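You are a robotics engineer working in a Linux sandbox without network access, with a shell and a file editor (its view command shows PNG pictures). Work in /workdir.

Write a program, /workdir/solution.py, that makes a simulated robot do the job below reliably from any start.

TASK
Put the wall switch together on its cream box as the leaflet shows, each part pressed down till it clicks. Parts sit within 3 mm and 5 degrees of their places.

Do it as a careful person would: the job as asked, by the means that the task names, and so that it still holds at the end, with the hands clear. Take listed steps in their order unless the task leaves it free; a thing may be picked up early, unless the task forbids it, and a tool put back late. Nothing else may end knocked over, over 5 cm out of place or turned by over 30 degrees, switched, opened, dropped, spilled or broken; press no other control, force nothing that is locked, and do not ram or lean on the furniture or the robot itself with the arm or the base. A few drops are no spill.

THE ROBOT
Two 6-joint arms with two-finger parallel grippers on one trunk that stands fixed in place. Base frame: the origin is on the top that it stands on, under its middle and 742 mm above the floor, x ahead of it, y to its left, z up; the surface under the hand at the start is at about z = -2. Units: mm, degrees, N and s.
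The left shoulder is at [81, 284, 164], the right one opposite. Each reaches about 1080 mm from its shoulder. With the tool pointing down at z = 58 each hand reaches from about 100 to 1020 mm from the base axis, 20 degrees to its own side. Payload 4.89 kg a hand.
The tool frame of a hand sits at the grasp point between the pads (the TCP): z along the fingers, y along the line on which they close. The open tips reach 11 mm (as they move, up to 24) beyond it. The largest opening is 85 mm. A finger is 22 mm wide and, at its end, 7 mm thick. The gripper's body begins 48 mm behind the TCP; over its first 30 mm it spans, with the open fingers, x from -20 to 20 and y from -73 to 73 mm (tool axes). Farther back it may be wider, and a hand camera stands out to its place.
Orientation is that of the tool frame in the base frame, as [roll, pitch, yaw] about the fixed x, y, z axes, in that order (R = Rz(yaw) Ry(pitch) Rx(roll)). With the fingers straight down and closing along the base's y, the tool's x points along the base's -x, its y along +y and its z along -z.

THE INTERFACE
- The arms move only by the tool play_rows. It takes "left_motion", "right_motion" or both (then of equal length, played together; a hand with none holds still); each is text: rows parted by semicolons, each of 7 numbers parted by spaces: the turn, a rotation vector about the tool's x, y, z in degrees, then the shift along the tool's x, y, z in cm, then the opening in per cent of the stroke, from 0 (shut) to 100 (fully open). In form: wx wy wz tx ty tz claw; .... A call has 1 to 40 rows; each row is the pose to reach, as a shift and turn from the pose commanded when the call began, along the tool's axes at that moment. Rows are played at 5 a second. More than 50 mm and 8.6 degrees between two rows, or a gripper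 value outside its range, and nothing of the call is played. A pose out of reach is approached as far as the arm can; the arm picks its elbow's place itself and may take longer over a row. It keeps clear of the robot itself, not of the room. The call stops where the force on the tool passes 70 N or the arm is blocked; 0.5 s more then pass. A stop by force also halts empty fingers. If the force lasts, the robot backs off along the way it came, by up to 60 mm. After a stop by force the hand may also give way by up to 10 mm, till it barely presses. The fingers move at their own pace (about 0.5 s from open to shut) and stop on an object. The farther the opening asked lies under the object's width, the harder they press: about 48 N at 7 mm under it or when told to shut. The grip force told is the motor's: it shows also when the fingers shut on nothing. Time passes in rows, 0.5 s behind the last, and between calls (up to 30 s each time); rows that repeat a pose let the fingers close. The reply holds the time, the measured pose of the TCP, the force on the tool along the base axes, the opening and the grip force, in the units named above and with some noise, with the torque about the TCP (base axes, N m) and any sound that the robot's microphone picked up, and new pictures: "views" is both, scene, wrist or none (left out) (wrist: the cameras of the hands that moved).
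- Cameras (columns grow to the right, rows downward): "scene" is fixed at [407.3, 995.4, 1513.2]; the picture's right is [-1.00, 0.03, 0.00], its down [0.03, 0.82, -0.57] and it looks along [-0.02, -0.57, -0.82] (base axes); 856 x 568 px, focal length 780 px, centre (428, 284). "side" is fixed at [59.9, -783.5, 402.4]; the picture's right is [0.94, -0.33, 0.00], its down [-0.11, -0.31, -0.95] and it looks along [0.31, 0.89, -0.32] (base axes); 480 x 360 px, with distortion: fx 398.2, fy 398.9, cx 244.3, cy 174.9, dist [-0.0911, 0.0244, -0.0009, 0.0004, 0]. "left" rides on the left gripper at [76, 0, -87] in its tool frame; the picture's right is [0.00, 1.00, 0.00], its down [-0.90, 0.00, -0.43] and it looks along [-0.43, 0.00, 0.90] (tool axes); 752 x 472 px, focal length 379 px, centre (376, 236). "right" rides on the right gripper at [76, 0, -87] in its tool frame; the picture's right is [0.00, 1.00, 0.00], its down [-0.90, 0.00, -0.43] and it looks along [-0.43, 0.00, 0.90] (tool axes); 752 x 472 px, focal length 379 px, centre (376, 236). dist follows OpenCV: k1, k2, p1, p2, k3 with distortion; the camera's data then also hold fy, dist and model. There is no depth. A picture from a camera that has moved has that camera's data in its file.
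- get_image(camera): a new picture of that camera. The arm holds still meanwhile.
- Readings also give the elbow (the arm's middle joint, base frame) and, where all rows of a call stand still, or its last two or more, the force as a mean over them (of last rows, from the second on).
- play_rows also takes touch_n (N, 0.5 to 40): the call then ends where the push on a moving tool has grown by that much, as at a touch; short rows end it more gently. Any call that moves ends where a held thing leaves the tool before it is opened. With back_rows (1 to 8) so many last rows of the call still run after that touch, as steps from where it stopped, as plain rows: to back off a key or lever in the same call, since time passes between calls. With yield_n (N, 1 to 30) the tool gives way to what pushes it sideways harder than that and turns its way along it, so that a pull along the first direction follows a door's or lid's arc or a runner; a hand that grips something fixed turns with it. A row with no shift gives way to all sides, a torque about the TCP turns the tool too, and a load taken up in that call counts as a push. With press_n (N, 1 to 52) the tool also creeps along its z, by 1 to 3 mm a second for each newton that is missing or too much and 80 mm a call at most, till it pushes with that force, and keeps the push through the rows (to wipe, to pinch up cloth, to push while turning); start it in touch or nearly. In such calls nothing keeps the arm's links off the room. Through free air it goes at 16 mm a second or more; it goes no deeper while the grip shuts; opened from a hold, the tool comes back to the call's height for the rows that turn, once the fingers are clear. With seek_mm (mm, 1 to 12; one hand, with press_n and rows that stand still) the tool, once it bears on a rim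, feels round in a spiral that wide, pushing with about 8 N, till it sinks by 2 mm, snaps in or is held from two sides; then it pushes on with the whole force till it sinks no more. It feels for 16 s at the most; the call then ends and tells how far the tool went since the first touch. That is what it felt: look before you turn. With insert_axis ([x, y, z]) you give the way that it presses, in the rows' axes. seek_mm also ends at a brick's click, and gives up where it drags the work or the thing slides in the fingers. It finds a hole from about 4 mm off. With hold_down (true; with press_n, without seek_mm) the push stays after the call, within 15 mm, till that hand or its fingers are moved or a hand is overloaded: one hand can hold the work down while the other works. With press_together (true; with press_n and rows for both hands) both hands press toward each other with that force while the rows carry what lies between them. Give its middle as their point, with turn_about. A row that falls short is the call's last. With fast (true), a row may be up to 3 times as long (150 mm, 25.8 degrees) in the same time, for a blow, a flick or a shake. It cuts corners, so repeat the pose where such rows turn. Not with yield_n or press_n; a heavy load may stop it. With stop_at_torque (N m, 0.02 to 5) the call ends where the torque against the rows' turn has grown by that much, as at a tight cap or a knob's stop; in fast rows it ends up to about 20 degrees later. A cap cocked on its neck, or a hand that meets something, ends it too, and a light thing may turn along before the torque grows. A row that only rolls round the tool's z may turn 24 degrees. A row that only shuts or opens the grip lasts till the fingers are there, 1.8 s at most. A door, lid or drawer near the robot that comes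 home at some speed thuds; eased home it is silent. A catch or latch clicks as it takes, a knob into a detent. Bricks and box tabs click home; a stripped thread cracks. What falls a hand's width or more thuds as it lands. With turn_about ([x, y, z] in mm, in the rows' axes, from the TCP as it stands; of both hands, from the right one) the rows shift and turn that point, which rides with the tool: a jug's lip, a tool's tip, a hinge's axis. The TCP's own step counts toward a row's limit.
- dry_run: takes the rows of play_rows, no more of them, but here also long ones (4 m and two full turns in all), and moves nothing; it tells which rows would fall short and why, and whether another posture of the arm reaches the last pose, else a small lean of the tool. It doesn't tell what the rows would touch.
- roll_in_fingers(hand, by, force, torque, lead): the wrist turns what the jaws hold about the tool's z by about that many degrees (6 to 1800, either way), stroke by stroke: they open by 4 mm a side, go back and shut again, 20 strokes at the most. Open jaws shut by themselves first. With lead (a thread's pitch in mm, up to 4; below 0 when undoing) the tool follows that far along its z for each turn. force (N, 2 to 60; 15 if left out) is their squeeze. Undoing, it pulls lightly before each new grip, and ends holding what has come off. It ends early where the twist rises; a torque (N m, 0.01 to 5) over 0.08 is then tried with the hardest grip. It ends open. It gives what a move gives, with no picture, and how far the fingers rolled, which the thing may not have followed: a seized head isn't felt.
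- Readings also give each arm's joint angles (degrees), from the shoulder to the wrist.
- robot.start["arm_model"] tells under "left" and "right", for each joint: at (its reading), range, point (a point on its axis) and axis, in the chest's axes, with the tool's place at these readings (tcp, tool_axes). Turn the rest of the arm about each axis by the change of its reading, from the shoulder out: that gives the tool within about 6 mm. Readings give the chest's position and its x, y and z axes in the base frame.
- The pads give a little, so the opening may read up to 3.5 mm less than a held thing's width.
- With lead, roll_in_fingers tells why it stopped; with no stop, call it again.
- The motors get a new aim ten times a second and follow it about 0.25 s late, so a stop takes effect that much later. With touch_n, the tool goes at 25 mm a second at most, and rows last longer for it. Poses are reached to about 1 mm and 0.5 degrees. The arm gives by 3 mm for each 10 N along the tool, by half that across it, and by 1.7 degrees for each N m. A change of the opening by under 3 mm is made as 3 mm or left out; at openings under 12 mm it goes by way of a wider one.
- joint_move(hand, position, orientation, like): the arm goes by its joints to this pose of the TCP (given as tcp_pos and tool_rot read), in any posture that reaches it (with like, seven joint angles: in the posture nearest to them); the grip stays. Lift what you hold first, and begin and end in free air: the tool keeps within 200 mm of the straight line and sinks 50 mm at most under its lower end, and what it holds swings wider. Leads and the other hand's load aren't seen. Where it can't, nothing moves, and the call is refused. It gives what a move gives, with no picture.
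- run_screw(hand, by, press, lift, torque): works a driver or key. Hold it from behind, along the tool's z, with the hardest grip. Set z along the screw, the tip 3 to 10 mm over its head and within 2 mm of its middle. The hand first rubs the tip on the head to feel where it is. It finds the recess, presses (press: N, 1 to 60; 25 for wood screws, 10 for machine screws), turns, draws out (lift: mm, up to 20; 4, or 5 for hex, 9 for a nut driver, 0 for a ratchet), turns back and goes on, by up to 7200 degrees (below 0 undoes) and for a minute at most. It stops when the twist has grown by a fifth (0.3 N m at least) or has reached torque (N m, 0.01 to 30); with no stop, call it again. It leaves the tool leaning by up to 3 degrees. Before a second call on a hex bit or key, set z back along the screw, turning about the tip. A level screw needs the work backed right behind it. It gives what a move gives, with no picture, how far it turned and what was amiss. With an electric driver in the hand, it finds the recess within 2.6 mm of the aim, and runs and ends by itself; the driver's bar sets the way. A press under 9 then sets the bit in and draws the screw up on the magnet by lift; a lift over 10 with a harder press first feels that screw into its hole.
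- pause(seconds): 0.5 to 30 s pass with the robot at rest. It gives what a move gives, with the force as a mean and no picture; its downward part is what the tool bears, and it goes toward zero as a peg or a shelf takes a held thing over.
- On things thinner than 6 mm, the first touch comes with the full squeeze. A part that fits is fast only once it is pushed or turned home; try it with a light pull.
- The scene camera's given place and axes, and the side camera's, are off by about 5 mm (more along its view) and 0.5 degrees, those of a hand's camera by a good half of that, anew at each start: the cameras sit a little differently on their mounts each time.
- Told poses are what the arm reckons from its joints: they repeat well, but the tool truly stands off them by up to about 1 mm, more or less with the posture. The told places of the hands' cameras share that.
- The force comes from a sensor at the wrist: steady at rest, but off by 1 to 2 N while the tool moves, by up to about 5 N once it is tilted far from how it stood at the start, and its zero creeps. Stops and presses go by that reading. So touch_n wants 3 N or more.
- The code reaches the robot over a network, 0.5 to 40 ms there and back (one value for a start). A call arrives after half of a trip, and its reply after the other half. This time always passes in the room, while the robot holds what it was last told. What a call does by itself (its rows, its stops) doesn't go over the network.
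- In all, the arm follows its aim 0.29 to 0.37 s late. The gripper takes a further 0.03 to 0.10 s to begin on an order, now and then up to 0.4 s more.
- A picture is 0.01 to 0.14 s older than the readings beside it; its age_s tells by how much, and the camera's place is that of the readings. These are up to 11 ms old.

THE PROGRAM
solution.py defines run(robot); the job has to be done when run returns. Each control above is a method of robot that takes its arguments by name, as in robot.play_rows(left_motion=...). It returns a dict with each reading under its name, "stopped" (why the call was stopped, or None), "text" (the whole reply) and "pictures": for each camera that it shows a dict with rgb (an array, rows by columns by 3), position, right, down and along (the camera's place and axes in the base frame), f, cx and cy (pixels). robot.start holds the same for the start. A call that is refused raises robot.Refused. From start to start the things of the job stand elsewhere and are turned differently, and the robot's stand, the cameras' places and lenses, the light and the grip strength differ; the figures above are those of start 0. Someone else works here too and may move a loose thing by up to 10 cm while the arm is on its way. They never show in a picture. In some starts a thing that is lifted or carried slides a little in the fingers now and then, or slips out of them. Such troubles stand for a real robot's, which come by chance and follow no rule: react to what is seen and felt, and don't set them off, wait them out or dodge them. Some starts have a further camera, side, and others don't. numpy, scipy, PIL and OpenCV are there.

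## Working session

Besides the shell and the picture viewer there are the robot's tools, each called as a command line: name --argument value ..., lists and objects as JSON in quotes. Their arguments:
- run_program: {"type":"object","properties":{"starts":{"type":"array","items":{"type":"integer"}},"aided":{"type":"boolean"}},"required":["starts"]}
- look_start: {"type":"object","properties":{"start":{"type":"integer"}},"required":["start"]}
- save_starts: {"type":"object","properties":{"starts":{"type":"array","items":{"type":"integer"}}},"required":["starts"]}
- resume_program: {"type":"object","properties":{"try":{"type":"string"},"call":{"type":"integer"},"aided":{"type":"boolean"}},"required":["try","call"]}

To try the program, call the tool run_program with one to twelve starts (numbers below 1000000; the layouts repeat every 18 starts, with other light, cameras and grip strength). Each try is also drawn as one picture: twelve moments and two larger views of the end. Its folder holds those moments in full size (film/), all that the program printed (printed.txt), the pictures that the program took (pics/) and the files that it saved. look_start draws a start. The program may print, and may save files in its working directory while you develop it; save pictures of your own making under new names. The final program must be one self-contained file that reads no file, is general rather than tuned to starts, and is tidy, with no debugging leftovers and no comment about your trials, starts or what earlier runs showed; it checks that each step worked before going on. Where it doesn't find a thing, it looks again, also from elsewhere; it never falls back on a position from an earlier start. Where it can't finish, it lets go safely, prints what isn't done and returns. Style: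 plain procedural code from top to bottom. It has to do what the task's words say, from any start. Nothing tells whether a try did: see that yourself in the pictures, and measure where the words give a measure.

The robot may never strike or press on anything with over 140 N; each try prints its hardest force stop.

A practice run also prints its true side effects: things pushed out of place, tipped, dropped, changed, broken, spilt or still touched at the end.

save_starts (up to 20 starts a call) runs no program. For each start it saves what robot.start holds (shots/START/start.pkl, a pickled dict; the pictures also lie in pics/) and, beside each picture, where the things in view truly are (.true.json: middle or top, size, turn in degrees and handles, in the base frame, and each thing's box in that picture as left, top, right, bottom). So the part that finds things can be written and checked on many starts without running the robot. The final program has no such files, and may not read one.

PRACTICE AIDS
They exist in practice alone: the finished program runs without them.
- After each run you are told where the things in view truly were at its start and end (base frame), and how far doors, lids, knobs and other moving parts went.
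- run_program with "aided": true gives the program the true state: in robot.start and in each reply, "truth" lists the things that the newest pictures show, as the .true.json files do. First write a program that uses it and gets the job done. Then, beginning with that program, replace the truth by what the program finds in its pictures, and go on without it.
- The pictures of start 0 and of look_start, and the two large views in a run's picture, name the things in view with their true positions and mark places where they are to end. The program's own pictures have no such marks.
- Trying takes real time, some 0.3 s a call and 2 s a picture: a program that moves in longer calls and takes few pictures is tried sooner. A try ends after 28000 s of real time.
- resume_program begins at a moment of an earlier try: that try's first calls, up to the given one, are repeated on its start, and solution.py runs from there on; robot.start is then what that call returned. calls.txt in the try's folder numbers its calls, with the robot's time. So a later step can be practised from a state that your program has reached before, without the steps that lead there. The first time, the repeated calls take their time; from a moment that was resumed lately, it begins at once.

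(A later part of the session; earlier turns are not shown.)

```bash
cd /workdir; ls runs/003_start0/pics | grep png | tr '\n' ' '; grep -v "^move" runs/003_start0/printed.txt | cut -c1-330;  grep "^move" runs/003_start0/printed.txt | grep -v None; python3 -c "
import cv2, numpy as np,glob
P=sorted(glob.glob('runs/003_start0/pics/*_right.png'))[1:]
print(P)
ims=[cv2.imread(n)[::-1,::-1] for n in [P[0],P[1],P[2],P[5],P[7],P[8]]]
m=np.vstack([np.hstack(ims[i:i+2]) for i in (0,2,4)])
m=(255*(m/255.)**0.6).astype(np.uint8)
cv2.imwrite('dev/m2.png',m)
"
```

```text
000_left.png 000_right.png 000_scene.png 000_side.png 008_right.png 011_right.png 012_right.png 013_left.png 015_right.png 016_left.png 017_right.png 018_left.png 019_right.png 020_left.png 022_right.png 023_left.png 024_right.png 027_right.png 030_left.png 032_left.png 033_left.png 034_left.png 036_left.png 037_left.png 038_left.png 040_left.png 041_left.png 042_left.png 044_left.png 047_left.png 048_left.png 049_left.png 051_left.png 054_left.png 055_left.png 056_left.png 058_left.png 061_left.png 062_left.png 063_left.png 065_left.png 87 74.4 [260.5, 120.3, 110.4] [-180.0, 0.0, -90.0]
68 58.3 [259.6, 119.1, 110.1] [-180.0, 0.0, -90.0]
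53 45.1 [260.3, 120.3, 110.1] [-180.0, 0.0, -90.0]
26 22.3 [260.3, 120.3, 110.1] [-180.0, 0.0, -90.0]
0 0.0 [259.3, 120.4, 110.1] [-180.0, 0.0, -90.0]
{'stopped': None, 'text': 'left hand would fall short: row 1 (row 1: the arm would meet the other arm; short by 120.0 mm and 0.0 degrees; no clear posture reaches the last pose from here)', 'left hand would fall short': 'row 1 (row 1: the arm would meet the other arm; short by 120.0 mm and 0.0 degrees; no clear posture reaches t
{'stopped': None, 'text': "left hand would fall short: row 1 (row 1: the arm would meet the robot's body; short by 106.0 mm and 0.0 degrees; no clear posture reaches the last pose from here)", 'left hand would fall short': "row 1 (row 1: the arm would meet the robot's body; short by 106.0 mm and 0.0 degrees; no clear posture rea
{'stopped': None, 'text': "left hand would fall short: row 1, 2 (row 1: the arm would meet the robot's body; short by 34.0 mm and 0.0 degrees; no clear posture reaches the last pose from here; it does with the tool turned by [-21.0, 21.0, 0.0] degrees about the base axes)", 'left hand would fall short': "row 1, 2 (row 1: the arm
['runs/003_start0/pics/008_right.png', 'runs/003_start0/pics/011_right.png', 'runs/003_start0/pics/012_right.png', 'runs/003_start0/pics/015_right.png', 'runs/003_start0/pics/017_right.png', 'runs/003_start0/pics/019_right.png', 'runs/003_start0/pics/022_right.png', 'runs/003_start0/pics/024_right.png', 'runs/003_start0/pics/027_right.png']
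```

View /workdir/dev/m2.png

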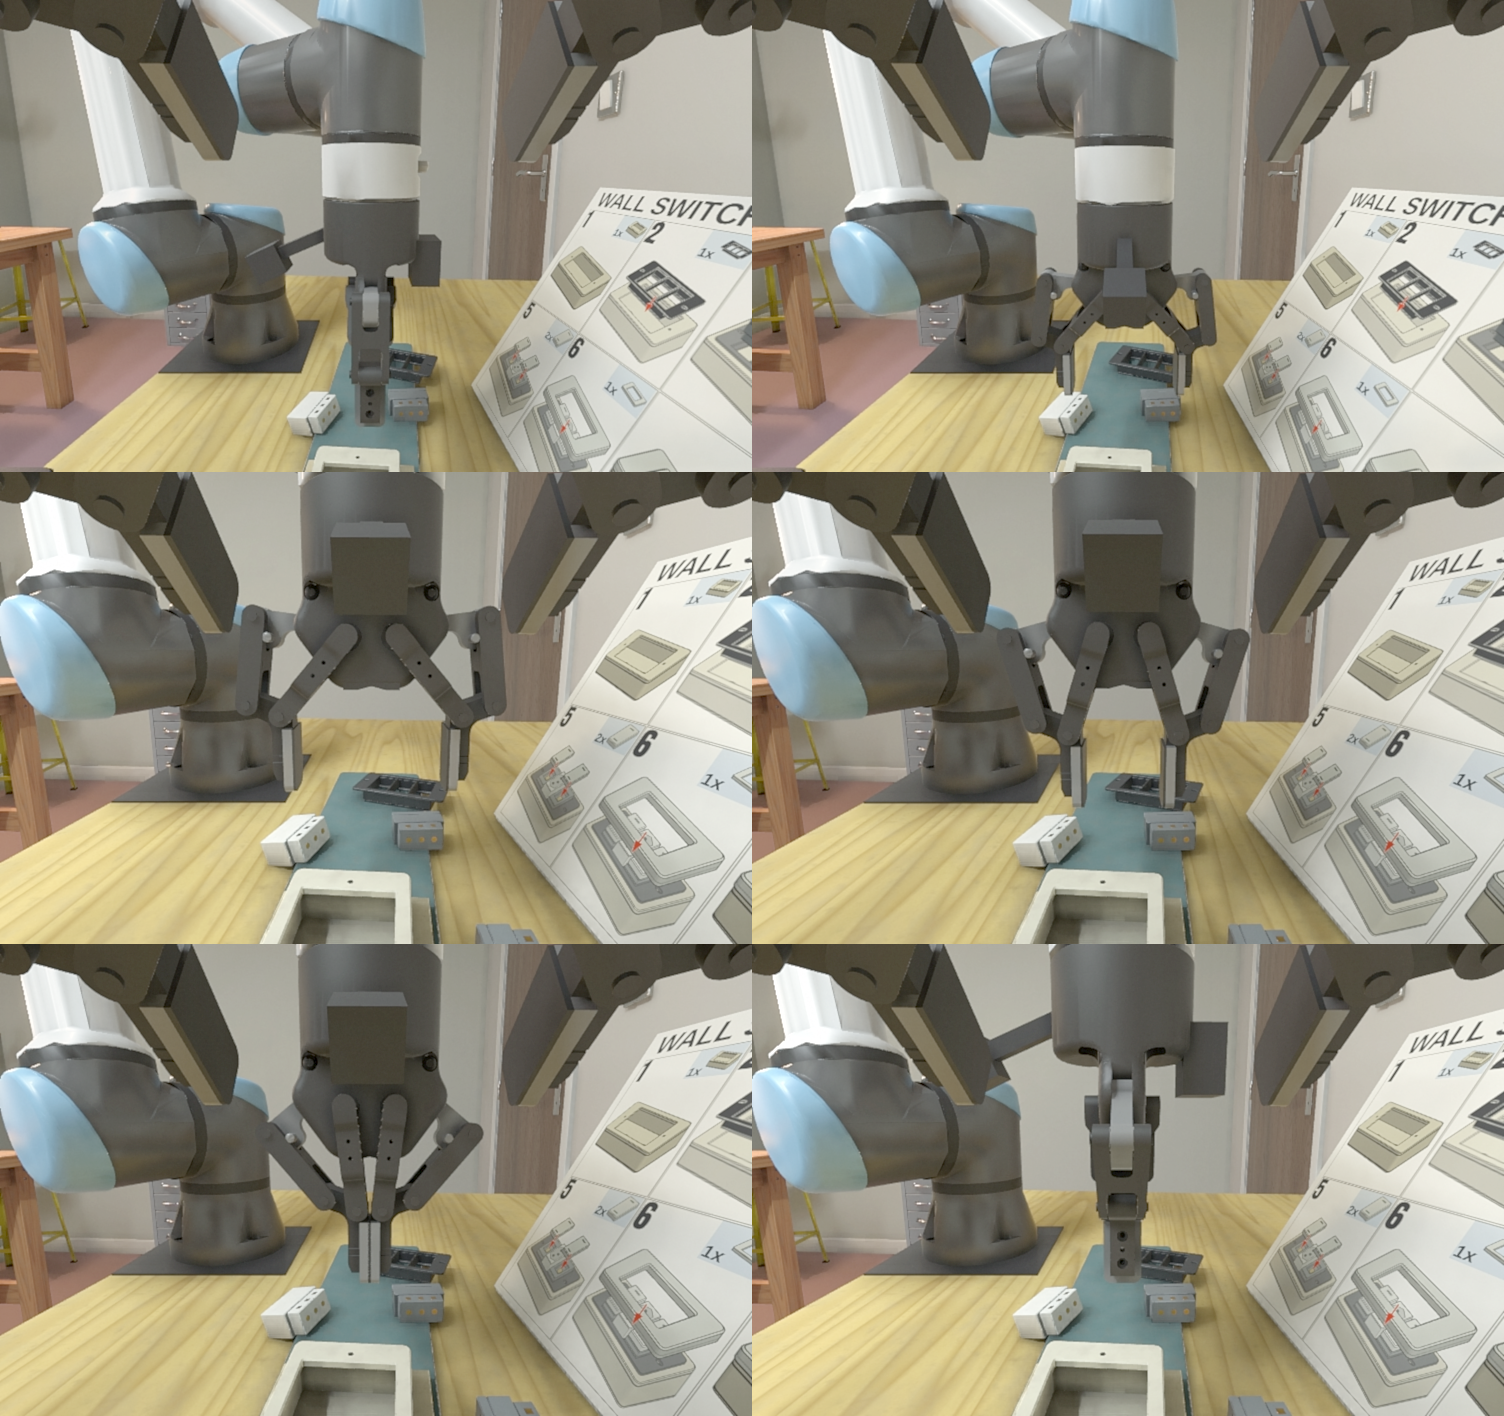

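```bash
cd /workdir; cat > dev/io_.py <<'EOF'
import json, glob, cv2, numpy as np
def load(path):
    d=json.load(open(path.replace('.png','.json')))
    for k in ('position','right','down','along'): d[k]=np.array(d[k],float)
    d['rgb']=cv2.imread(path)[:,:,::-1].copy(); d['path']=path
    return d
def save(path,rgb): cv2.imwrite(path,np.ascontiguousarray(np.clip(rgb,0,255).astype(np.uint8)[:,:,::-1]))
def tile(ims,n):
    ims=list(ims)
    while len(ims)%n: ims.append(np.zeros_like(ims[0]))
    return np.vstack([np.hstack(ims[i:i+n]) for i in range(0,len(ims),n)])
EOF
cat > dev/crop.py <<'EOF'
import sys; sys.path.insert(0,'dev')
from io_ import *
def proj(d,P):
    q=(np.array(P)-d['position'])@np.array([d['right'],d['down'],d['along']]).T
    return q[...,:2]/q[...,2:]*d['f']+[d['cx'],d['cy']]
def crop(d,P,half,out=480,g=0.75):
    u=proj(d,P); s=out/(2*half)
    M=np.array([[s,0,out/2-s*u[0]],[0,s,out/2-s*u[1]]])
    return 255*(cv2.warpAffine(d['rgb'],M,(out,out),flags=cv2.INTER_CUBIC)/255.)**g
if __name__=='__main__':
    P='runs/003_start0/pics/%03d_left.png'
    ims=[crop(load(P%i),[302,222,17],85) for i in (47,48,49,51)]+[crop(load(P%i),[197,208,17],85,g=1.2) for i in (54,55,56,58)]+[crop(load(P%i),[296,321,14],160,g=0.5) for i in (61,62,63,65)]
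    save('dev/m1.png',tile(ims,4))
EOF
python3 dev/crop.py
```

```text
(no output)
```

View /workdir/dev/m1.png

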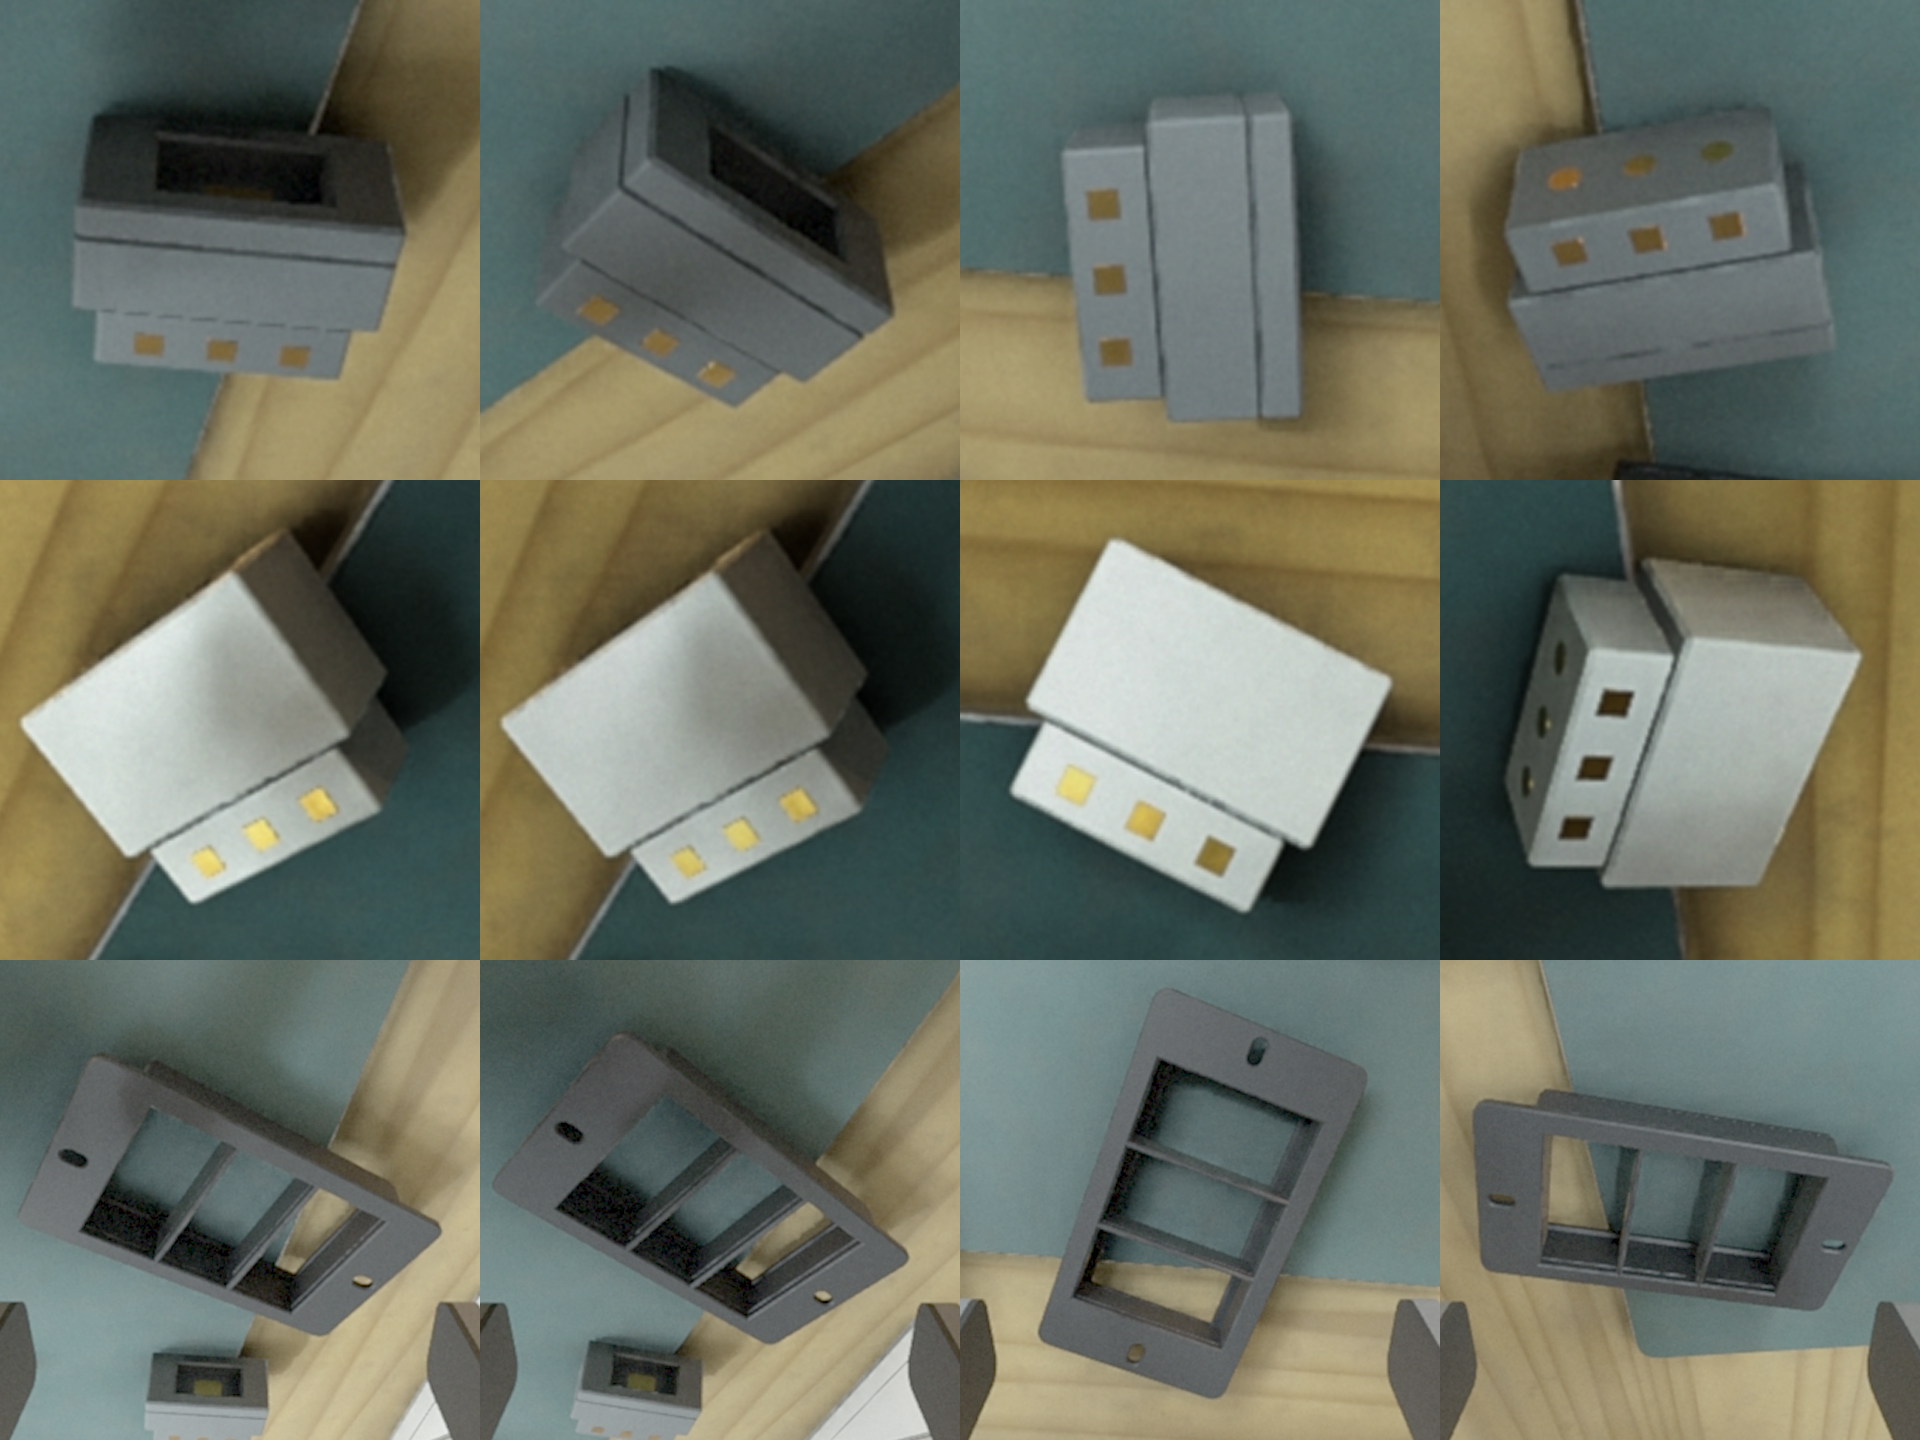

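```bash
cd /workdir; grep "^move" runs/003_start0/printed.txt | tail -27 | cut -c1-170
```

```text
move left [245.   62.1 108.5] err [-0.1  0.5  0.1] [-0.1  0.2  0.3] None [43.3, -4.3, 0.0, 131.5, 127.1, 90.2, -47.0] t 39.0
move left [247.1  62.9 108.5] err [-0.2 -0.3 -0.1] [-0.1  0.2 -0.1] None [43.1, -4.1, 0.0, 131.4, 127.0, 90.1, -1.8] t 41.0
move left [247.9  65.  108.5] err [-0.4  0.4 -0. ] [ 0.2 -0.1  0.1] None [42.6, -4.7, 0.0, 131.9, 127.4, 89.9, 42.4] t 43.0
move left [247.1  67.1 108.5] err [ 0.5 -0.1 -0.2] [-0.   0.2 -0. ] None [42.3, -4.8, 0.0, 132.1, 127.2, 89.8, 87.4] t 45.1
move left [245.   67.9 108.5] err [-0.5 -0.4  0.2] [-0.1 -0.1 -0.1] None [42.6, -5.1, 0.0, 132.2, 126.9, 90.0, 132.7] t 47.1
move left [245.   45.  105.5] err [0.  0.6 0.3] [-0.  -0.1 -0.1] None [52.2, 7.8, 0.0, 117.1, 108.8, 102.1, 144.0] t 48.5
move left [227.   47.  103.5] err [ 0.3 -0.3 -0.3] [0.2 0.  0.2] None [60.9, 4.9, 0.0, 125.2, 123.0, 114.1, 107.2] t 50.5
move left [219.5  65.  103.5] err [0.3 0.  0.5] [-0.   0.1  0.2] None [58.9, -4.0, 0.0, 141.2, 150.7, 111.1, 56.2] t 52.5
move left [265.   65.  105.5] err [-0.6  0.3 -0.6] [ 0.2  0.1 -0.4] None [35.3, 1.0, 0.0, 124.8, 113.5, 81.1, 34.8] t 54.4
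move left [227.   83.  103.5] err [0.3 0.6 0.3] [ 0.  -0.2  0.3] None [41.7, -13.8, 0.0, 152.9, 164.3, 88.5, -3.3] t 56.8
move left [245.   85.  105.5] err [ 0.3 -0.1 -0.1] [ 0.1 -0.2 -0.2] None [28.2, -15.1, 0.0, 146.4, 141.1, 72.2, -60.1] t 58.8
move left [270 200 120] err [-0.7 -0.7  0. ] [-0.1 -0.1  0.2] None [20.5, -23.4, 0.0, 142.7, 119.5, 90.1, 20.3] t 61.8
move left [300.6 229.8  74.4] err [-0.3  0.6  0.8] [-0.2  0.2  0. ] None [-1.3, -25.2, 0.0, 153.7, 131.1, 75.4, -80.9] t 64.8
move left [289.1 222.   73.5] err [7.8 4.7 0.8] [14.   2.5 44.7] None [3.2, -28.4, 0.0, 158.9, 143.6, 79.1, -42.5] t 66.4
move left [319.1 222.   72.4] err [-0.7 -0.1  0.3] [-0.1  0.1  0.1] None [11.6, -8.2, 0.0, 139.1, 121.0, 88.1, 11.3] t 68.6
move left [300.6 214.2  74.4] err [ 0.7 -0.3 -0.4] [ 0.3  0.1 -0.4] None [27.0, -8.0, 0.0, 141.4, 129.2, 104.3, 107.9] t 71.7
move left [270 200 120] err [-0.6  0.   0.4] [-0.   0.2 -0. ] None [20.1, -23.4, 0.0, 142.6, 119.0, 89.9, 20.1] t 74.5
move left [195.6 215.8  74.4] err [14.1 -2.9  8.1] [ -1.8   2.4 -14.3] None [8.9, -45.6, 0.0, 158.5, 118.4, 78.7, -56.1] t 77.1
move left [184.1 208.   73.5] err [25.7  4.9  9. ] [19.8  7.7 62.7] None [8.9, -45.6, 0.0, 158.4, 118.4, 78.7, -56.0] t 77.9
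move left [214.1 208.   72.4] err [-0.4 -0.1  0.1] [-0.  0.  0.] None [19.6, -22.1, 0.0, 148.1, 116.6, 86.6, 19.3] t 80.5
move left [195.6 200.2  74.4] err [ 0.6  0.5 -0.6] [-0.1  0.1 -0.2] None [40.1, -17.1, 0.0, 146.6, 121.8, 102.8, 121.1] t 83.5
move left [270 200 120] err [-0.5  0.1  0.7] [0.2 0.2 0.2] None [20.0, -23.5, 0.0, 142.7, 119.0, 89.8, 19.8] t 86.3
move left [294.6 328.8  71.4] err [-0.2 -0.1  0.6] [-0.2  0.   0. ] None [-29.0, -39.0, 0.0, 156.4, 112.6, 75.8, -109.6] t 89.3
move left [283.1 321.   70.5] err [9.8 6.7 0.6] [20.4  3.7 65.3] None [-30.7, -44.1, 0.0, 158.4, 112.3, 74.6, -99.4] t 90.5
move left [313.1 321.   69.4] err [-0.4 -0.4  0.4] [-0.1 -0.2 -0.5] None [-6.9, -17.0, 0.0, 145.7, 118.9, 91.3, -6.3] t 93.4
move left [294.6 313.2  71.4] err [ 0.3  0.8 -0.4] [ 0.2 -0.1  0.2] None [8.2, -20.7, 0.0, 151.8, 131.8, 105.0, 87.9] t 96.4
move left [270 200 150] err [ 0.4 -0.4  0.8] [0.2 0.1 0.1] None [20.1, -26.2, 0.0, 139.1, 112.8, 89.8, 19.9] t 99.3
```

```bash
cd /workdir
python3 -c "
import pickle, numpy as np, sys
sys.path.insert(0,'dev')
from io_ import *
from scipy.spatial.transform import Rotation as Rot
np.set_printoptions(precision=2,suppress=True,linewidth=200)
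ims=[]
for s in range(18):
    d=pickle.load(open(f'shots/{s}/start.pkl','rb'))
    out=[]
    for h in ('left','right'):
        R=Rot.from_euler('xyz',d[h+'_tool_rot'],degrees=True).as_matrix(); p=d['pictures'][h]
        out+=[np.array(d[h+'_tcp_pos']).round(), R.T@(p['position']-d[h+'_tcp_pos']), p['f'], d[h+'_gripper_width']]
        if s<6: ims.append(cv2.resize(p['rgb'],None,fx=.6,fy=.6,interpolation=cv2.INTER_AREA))
    print(s,*out,d['chest position'],list(d['pictures'])[3:],d['arm_model']['left']['point'][0])
d=load('runs/002_start0/pics/011_left.png')
z=255*(cv2.resize(d['rgb'][280:,:300],None,fx=3,fy=3,interpolation=cv2.INTER_CUBIC)/255.)**.5
d=load('runs/002_start0/pics/024_right.png')
z2=255*(cv2.resize(d['rgb'][280:,452:],None,fx=3,fy=3,interpolation=cv2.INTER_CUBIC)/255.)**.5
t=tile(ims,4)[:,:1800]
save('dev/m1.png',np.vstack([t,np.hstack([z,z2])]))
"
```

```text
0 [570. 362. 259.] [ 75.7  -0.7 -86.4] 378.8 85.2 [ 639. -168.  257.] [ 76.9   -1.37 -87.4 ] 378.8 85.2 [-0.1, 0.0, 164.0] ['side'] [60.0, 420.0, 0.0]
1 [549. 119. 345.] [ 75.65  -0.77 -86.47] 378.8 85.1 [ 496. -346.  353.] [ 76.65  -1.6  -87.33] 378.8 85.1 [0.2, 0.0, 164.0] ['side'] [60.0, 420.0, 0.0]
2 [548. 121. 274.] [ 75.8  -0.7 -86.4] 378.8 85.1 [ 544. -400.  293.] [ 76.85  -1.27 -87.63] 378.8 85.1 [0.1, 0.1, 164.0] ['side'] [60.0, 420.0, 0.0]
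3 [475. 637. 278.] [ 75.55  -0.35 -86.53] 378.8 85.1 [473.  30. 281.] [ 77.15  -1.23 -87.53] 378.8 85.1 [-0.1, 0.0, 164.1] ['side'] [60.0, 420.0, 0.0]
4 [662. 308. 284.] [ 75.6  -0.6 -86.6] 378.8 85.3 [ 449. -153.  261.] [ 77.1   -1.53 -87.6 ] 378.8 85.3 [-0.2, 0.0, 164.1] ['side'] [60.0, 420.0, 0.0]
5 [522. 206. 347.] [ 75.6  -0.6 -86.4] 378.8 85.3 [ 528. -192.  300.] [ 76.8  -1.  -87.5] 378.8 85.3 [0.0, 0.0, 164.0] ['side'] [60.0, 420.0, 0.0]
6 [646. 226. 301.] [ 75.65  -0.63 -86.53] 378.8 85.3 [ 625. -302.  352.] [ 77.   -1.5 -87.4] 378.8 85.3 [-0.1, -0.2, 163.8] ['side'] [60.0, 420.0, 0.0]
7 [561.  15. 326.] [ 75.6  -0.7 -86.7] 378.8 85.1 [ 526. -546.  334.] [ 77.    -1.17 -87.5 ] 378.8 85.1 [0.1, 0.0, 163.9] ['side'] [60.0, 420.0, 0.0]
8 [388.  -4. 354.] [ 75.7  -0.4 -86.7] 378.8 85.2 [ 313. -786.  311.] [ 76.8  -1.3 -87.6] 378.8 85.2 [0.1, -0.0, 163.9] ['side'] [60.0, 420.0, 0.0]
9 [561.  13. 319.] [ 75.4  -0.6 -86.3] 378.8 85.2 [ 599. -461.  341.] [ 76.86  -1.18 -87.17] 378.8 85.2 [-0.1, 0.0, 164.2] ['side'] [60.0, 420.0, 0.0]
10 [503. 248. 355.] [ 75.5  -0.6 -86.5] 378.8 85.2 [ 586. -197.  309.] [ 76.8   -0.95 -87.5 ] 378.8 85.2 [0.1, -0.0, 164.1] ['side'] [60.0, 420.0, 0.0]
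11 [537. 163. 308.] [ 75.7  -1.1 -86.5] 378.8 85.1 [ 434. -193.  273.] [ 77.2   -1.03 -87.6 ] 378.8 85.1 [-0.0, 0.0, 164.1] ['side'] [60.0, 420.0, 0.0]
12 [561.  14. 307.] [ 75.8  -0.7 -86.7] 378.8 85.2 [ 599. -529.  296.] [ 77.2  -1.2 -87.2] 378.8 85.2 [-0.1, 0.0, 164.0] ['side'] [60.0, 420.0, 0.0]
13 [521. 208. 332.] [ 75.65  -0.4  -86.73] 378.8 85.1 [ 621. -228.  291.] [ 77.2  -1.3 -87.3] 378.8 85.1 [0.1, -0.0, 163.9] ['side'] [60.0, 420.0, 0.0]
14 [558.  59. 301.] [ 75.9   -0.47 -86.3 ] 378.8 85.1 [ 562. -346.  310.] [ 77.   -1.5 -87.4] 378.8 85.1 [-0.1, 0.1, 164.0] ['side'] [60.0, 420.0, 0.0]
15 [622. 468. 291.] [ 75.95  -0.8  -86.37] 378.8 85.2 [ 551. -108.  329.] [ 76.9  -1.3 -87.5] 378.8 85.2 [-0.1, -0.0, 163.9] ['side'] [60.0, 420.0, 0.0]
16 [525. 197. 286.] [ 75.6  -0.4 -87. ] 378.8 85.3 [ 522. -207.  340.] [ 76.85  -1.4  -87.43] 378.8 85.3 [0.1, -0.1, 164.0] ['side'] [60.0, 420.0, 0.0]
17 [560.  29. 319.] [ 75.5   -0.53 -86.6 ] 378.8 85.3 [ 608. -456.  348.] [ 76.9   -1.35 -87.5 ] 378.8 85.3 [-0.0, 0.0, 164.0] ['side'] [60.0, 420.0, 0.0]
```

View /workdir/dev/m1.png

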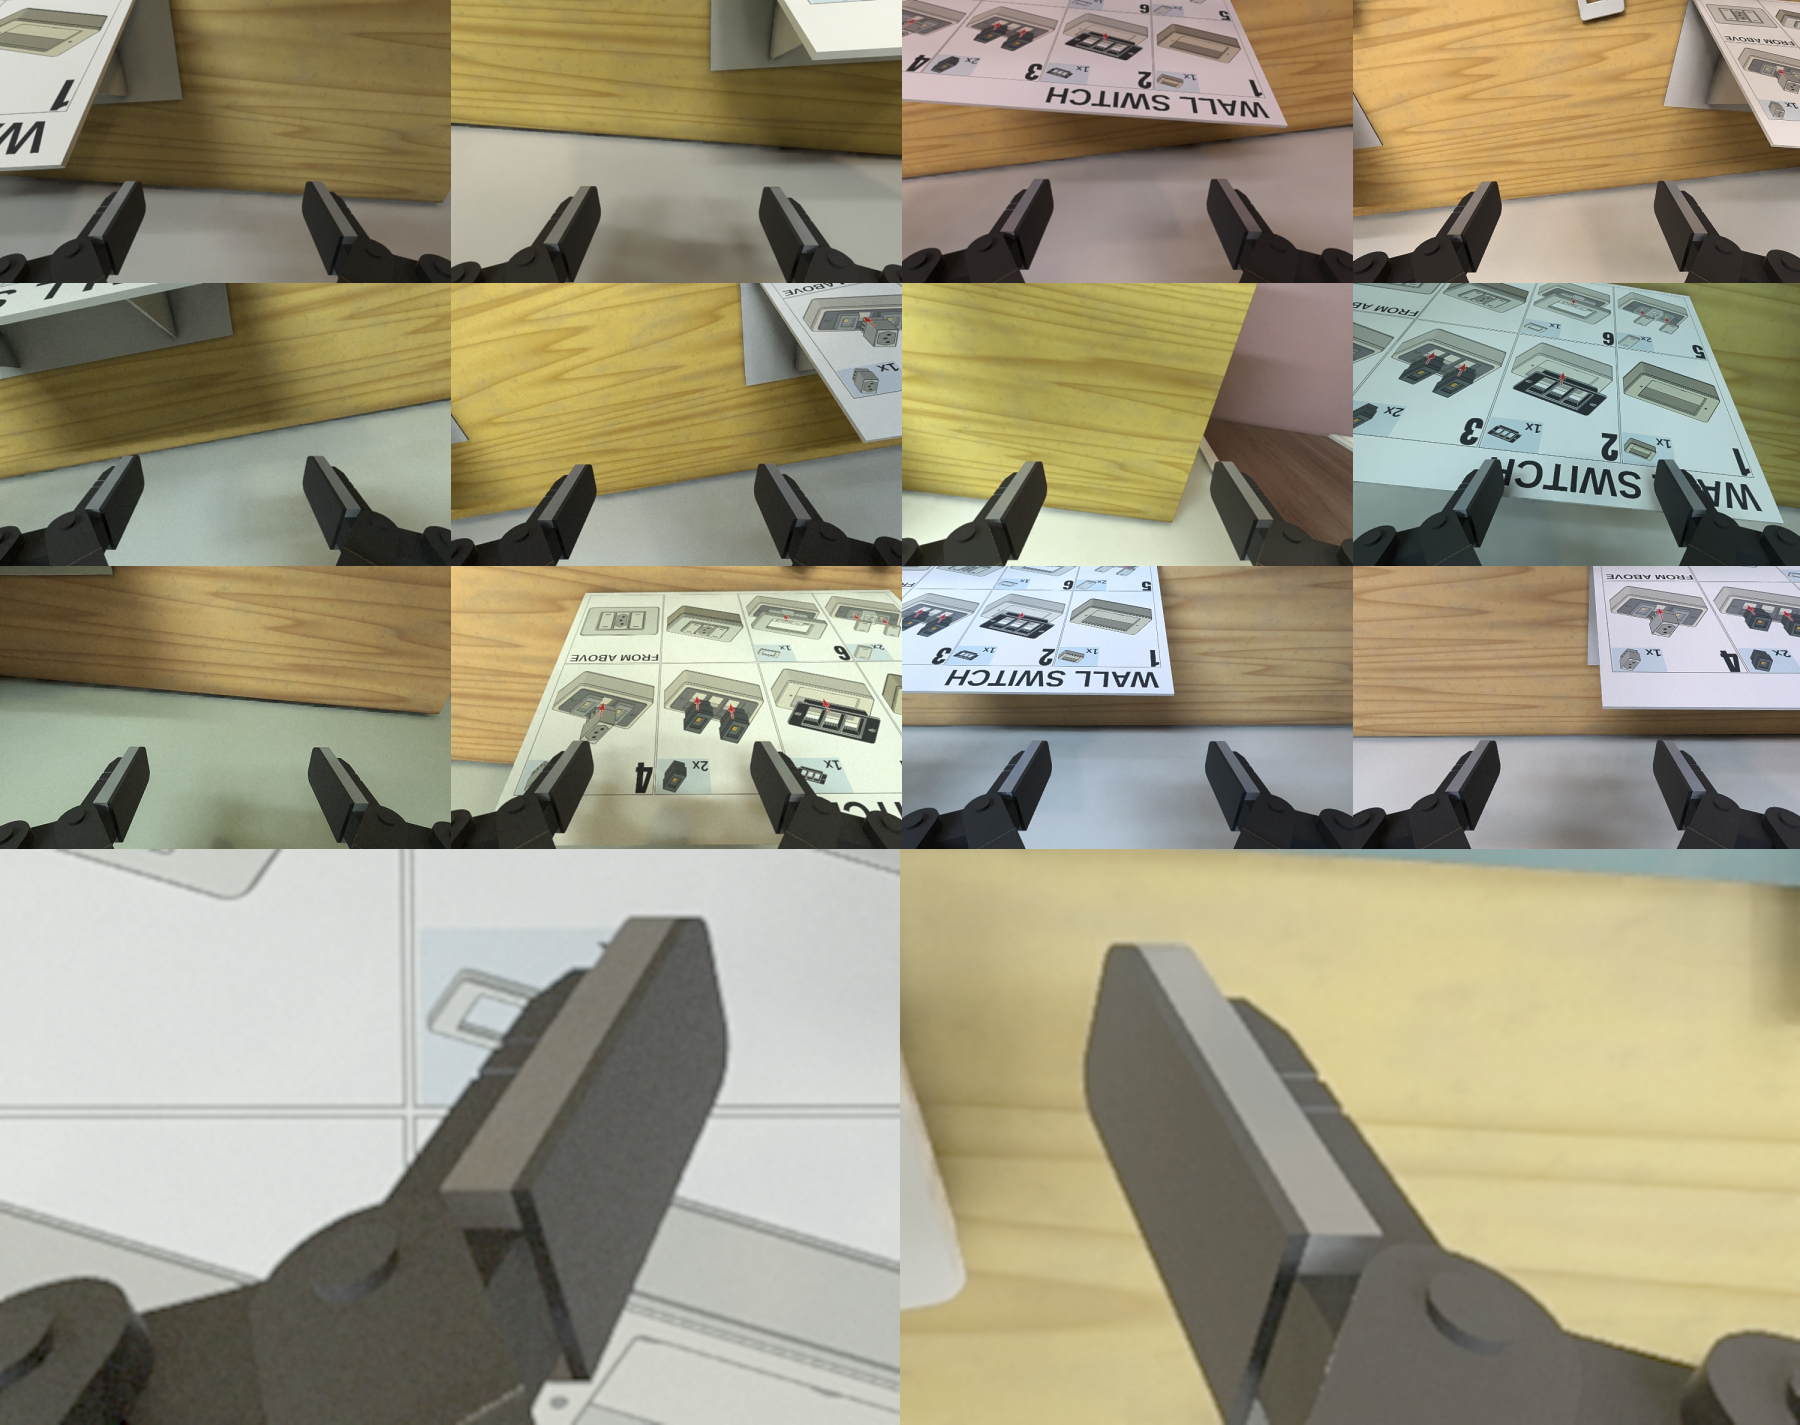

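```bash
cd /workdir; cat > dev/core.py <<'EOF'
import sys; sys.path.insert(0,'/workdir/dev')
from io_ import *
from scipy.spatial.transform import Rotation
np.set_printoptions(precision=2,suppress=True,linewidth=200)
def pose(turn=(0,0,0),at=(0,0,0)):
    T=np.eye(4); turn=np.asarray(turn,float)
    T[:3,:3]=turn if turn.ndim==2 else cv2.Rodrigues(np.radians(turn))[0]; T[:3,3]=at; return T
inv=np.linalg.inv
def app(T,P): return np.asarray(P,float)@T[:3,:3].T+T[:3,3]
def rv(T): return Rotation.from_matrix(T[:3,:3]).as_rotvec(degrees=True)
def camT(d):
    R=np.array([d['right'],d['down'],d['along']]).T; u,_,v=np.linalg.svd(R); return pose(u@v,d['position'])
a=np.arcsin(0.4305)
MR=np.array([[0,1,0],[-np.cos(a),0,-np.sin(a)],[-np.sin(a),0,np.cos(a)]]).T
MOUNT={'left':pose(MR,[75.68,-0.6,-86.55]),'right':pose(MR,[76.95,-1.3,-87.45])}
def pix(d,Q): return Q[...,:2]/np.maximum(Q[...,2:],1)*d['f']+[d['cx']-.5,d['cy']-.5]
def samp(img,U):
    s=U.shape[:-1]; U=U.reshape(s[0],-1,2).astype(np.float32)
    return cv2.remap(img,U,None,cv2.INTER_LINEAR,borderMode=cv2.BORDER_REPLICATE).reshape(s+img.shape[2:])
def hidden(P,eye,B,shr=0.6):
    if len(B)==0: return np.zeros(len(P),bool)
    B=np.asarray(B,float); d=eye-P; d=np.where(abs(d)<1e-9,1e-9,d)
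    s=np.minimum(shr,(B[:,1]-B[:,0])*.4)
    t0=((B[:,0]+s)[None]-P[:,None])/d[:,None]; t1=((B[:,1]-s)[None]-P[:,None])/d[:,None]
    a=np.minimum(t0,t1).max(2); b=np.maximum(t0,t1).min(2)
    return ((a<b)&(b>0)&(a<1)).any(1)
def seek(d,U,N,L):
    if 'img' not in d: d['img']=cv2.GaussianBlur(d['rgb'].astype(np.float32),(0,0),0.6)
    s=np.arange(-L-1,L+1.01,0.5); Tn=N[:,::-1]*[1,-1]
    pr=sum(samp(d['img'],U[:,None]+s[None,:,None]*N[:,None]+k*Tn[:,None]) for k in (-1.5,0,1.5))/3
    g=np.linalg.norm(pr[:,2:]-pr[:,:-2],axis=2)/(pr.mean((1,2))[:,None]+25); s=s[1:-1]
    pk=(g[:,1:-1]>=g[:,2:])&(g[:,1:-1]>g[:,:-2])
    sc=np.where(pk,np.minimum(g[:,1:-1],.25)**.7*np.exp(-.5*(s[1:-1]/(.6*L))**2),0)
    i=sc.argmax(1)+1; r=np.arange(len(U)); a,b,c=g[r,i-1],g[r,i],g[r,i+1]
    off=s[i]+.25*(a-c)/np.minimum(a-2*b+c,-1e-6)
    w=np.where(sc.max(1)>0,np.clip((b-.025)/.08,0,1),0)
    return np.where(w>0,off,0),w
def pts(segs,ns):
    P=[];D=[]
    for (a,b),n in zip(segs,ns):
        a=np.array(a,float);b=np.array(b,float);t=(np.arange(n)+.5)/n
        P.append(a+t[:,None]*(b-a));D.append(np.tile((b-a)/np.linalg.norm(b-a),(n,1)))
    return np.vstack(P),np.vstack(D)
def counts(segs,sp=1.5): return [max(2,int(np.linalg.norm(np.subtract(b,a))/sp)) for a,b in segs]
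def gfit(x0,sig,build,Ls=(8,6,4,3,2,2,2),verbose=False):
    """build(x)-> list of (pic, T_cam_obj, segs, boxes)"""
    x=np.array(x0,float); x0=x.copy(); sig=np.array(sig,float)
    ns=[counts(it[2]) for it in build(x)]
    for L in Ls:
        obs=[]
        for (d,T,segs,B),n in zip(build(x),ns):
            P,D=pts(segs,n); U=pix(d,app(T,P)); V=pix(d,app(T,P+.1*D))-U; V/=np.linalg.norm(V,axis=1,keepdims=True)+1e-12
            N=V[:,::-1]*[1,-1]; ok=~hidden(P,inv(T)[:3,3],B)&(U>4).all(1)&(U<[748,468]).all(1)
            if 'mask' in d and len(B): ok&=samp(d['mask'],U[:,None])[:,0]==0
            off,w=seek(d,U,N,L); obs.append((U+off[:,None]*N,N,w*ok,U,ok))
        def res(x): return np.concatenate([((pix(d,app(T,pts(segs,n)[0]))-o[0])*o[1]).sum(1) for (d,T,segs,B),n,o in zip(build(x),ns,obs)])
        w0=np.concatenate([o[2] for o in obs]); r0=res(x); J=np.array([(res(x+e*.01)-r0)/.01 for e in np.eye(len(x))]).T
        dx=np.zeros(len(x))
        for k in range(6):
            r=r0+J@dx; w=w0/(1+(r/(L*(.25 if k>1 else .6)))**2)**2/1.5**2
            H=J.T@(J*w[:,None])+np.diag(sig**-2.); dx=-np.linalg.solve(H,J.T@(w*r0)+(x-x0)/sig**2)
        x=x+dx
    rms=np.sqrt((w*r*r).sum()/w.sum())
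    return x,rms,obs
def draw(it,half=None,out=600,g=.7,center=None):
    d,T,segs,B=it; P,D=pts(segs,counts(segs,1.)); ok=~hidden(P,inv(T)[:3,3],B); U=pix(d,app(T,P))
    u=(U.min(0)+U.max(0))/2 if center is None else center
    if half is None: half=(U.max(0)-U.min(0)).max()/2+10
    s=out/(2*half); M=np.array([[s,0,out/2-s*u[0]],[0,s,out/2-s*u[1]]])
    im=(255*(cv2.warpAffine(d['rgb'],M,(out,out),flags=cv2.INTER_CUBIC)/255.)**g).astype(np.uint8)
    for q in U[ok]: cv2.circle(im,tuple(np.round((M[:,:2]@q+M[:,2])*16).astype(int)),12,(255,0,0),-1,cv2.LINE_AA,4)
    return im
def rect(x,y,z,r=1,cx=0):
    x/=2;y/=2
    return [((cx-x+r,s*y,z),(cx+x-r,s*y,z)) for s in (1,-1)]+[((cx+s*x,-y+r,z),(cx+s*x,y-r,z)) for s in (1,-1)]
def posts(x,y,z0,z1): return [((s*x/2,t*y/2,z0+1),(s*x/2,t*y/2,z1-1)) for s in (1,-1) for t in (1,-1)]
def blk(x,y,z0,z1,cx=0,cy=0): return [(cx-x/2,cy-y/2,z0),(cx+x/2,cy+y/2,z1)]
def ring(X,Y,x,y,z0,z1): return [blk((X-x)/2,Y,z0,z1,cx=s*(X+x)/4) for s in (1,-1)]+[blk(X,(Y-y)/2,z0,z1,cy=s*(Y+y)/4) for s in (1,-1)]
def fingers(g,w=85.2,tip=11.):
    t,t1,dl,Lp,wf,yi=g; S=[]
    for s in (1,-1):
        y=lambda v:s*(w/2+v)
        S+=[((-wf,y(yi),tip-30),(-wf,y(yi),tip-4)),((-7,y(yi),tip),(7,y(yi),tip)),((11,y(1),tip-dl),(11,y(6),tip-dl)),
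            ((11,y(t),tip-36),(11,y(t),tip-4)),((11,y(t1),tip-36),(11,y(t1),tip-4)),((11,y(2),tip-Lp),(11,y(6.5),tip-Lp))]
    return S
def fmask(d):
    m=np.zeros((472,752),np.uint8)
    for poly in ([(205,294),(255,294),(258,370),(210,472),(0,472),(0,415),(90,405),(165,320)],):
        p=np.array(poly); cv2.fillPoly(m,[p],1); cv2.fillPoly(m,[np.c_[752-p[:,0],p[:,1]]],1)
    d['mask']=m.astype(np.float32); return d
EOF
cat > dev/cal1.py <<'EOF'
from core import *
P='runs/003_start0/pics/%03d_left.png'
V=[fmask(load(P%i)) for i in (30,32,33,34,36,37,38,40,41,42,44)]
F=[load('runs/002_start0/pics/%03d_left.png'%i) for i in (0,9,10,15)]
def box(g):
    X,Y,x,y=g
    return rect(X,Y,0,7)+rect(x,y,0,1), ring(X,Y,x,y,-34,0)
def build(x):
    M=MOUNT['left']@pose(x[0:3],x[3:6]); B=pose([0,0,x[9]],x[6:9]); s,b=box(x[10:14])
    for d in V+F: d['f']=378.8+x[20]
    return [(d,inv(camT(d)@inv(MOUNT['left'])@M)@B,s,b) for d in V]+[(d,inv(M),fingers(x[14:20],tip=x[21]),[]) for d in F]
x0=[0]*6+[245,65,42,-94,115,71,76,52]+[7.3,1.2,1.5,37.5,11,0]+[0,11]
sig=[.4]*3+[3]*3+[3,3,3,2,2,2,3,3]+[1,1,1,1,.01,.01]+[.01,2]
x,rms,obs=gfit(x0,sig,build,Ls=(14,12,10,8,6,4,3,2,2,2))
print(x,rms)
its=build(x)
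for it in its[:11]:
    y,r,_=gfit(np.zeros(3),[3]*3,lambda y:[(it[0],it[1]@pose(at=y),it[2],it[3])],Ls=(3,2,2)); print(y,round(r,2))
save('dev/m1.png',tile([draw(its[i],g=1.3) for i in (0,2,4,7)]+[draw(its[12],half=90,center=(200,380),g=.5),draw(its[12],half=90,center=(552,380),g=.5)],3))
EOF
time python3 dev/cal1.py
```

```text
[  0.23   0.02  -0.02   1.53  -1.08  -1.34 244.75  64.68  41.22 -94.42 116.17  72.2   78.54  54.54   6.43   1.31   3.33  37.61  11.    -0.     0.    10.13] 0.23076353362752766
[-0.07  0.16 -0.05] 0.2
[-0.04  0.06  0.2 ] 0.15
[ 0.3   0.25 -0.29] 0.22
[-0.19 -0.07  0.34] 0.17
[-0.12 -0.03 -0.15] 0.22
[-0.13 -0.02 -0.22] 0.2
[ 0.23 -0.14  0.18] 0.28
[-0.01 -0.08 -0.  ] 0.2
[ 0.32 -0.03 -0.57] 0.21
[-0.04 -0.28  0.22] 0.21
[ 0.16 -0.07  0.02] 0.21
real	0m1.625s
user	0m2.461s
sys	0m0.142s
```

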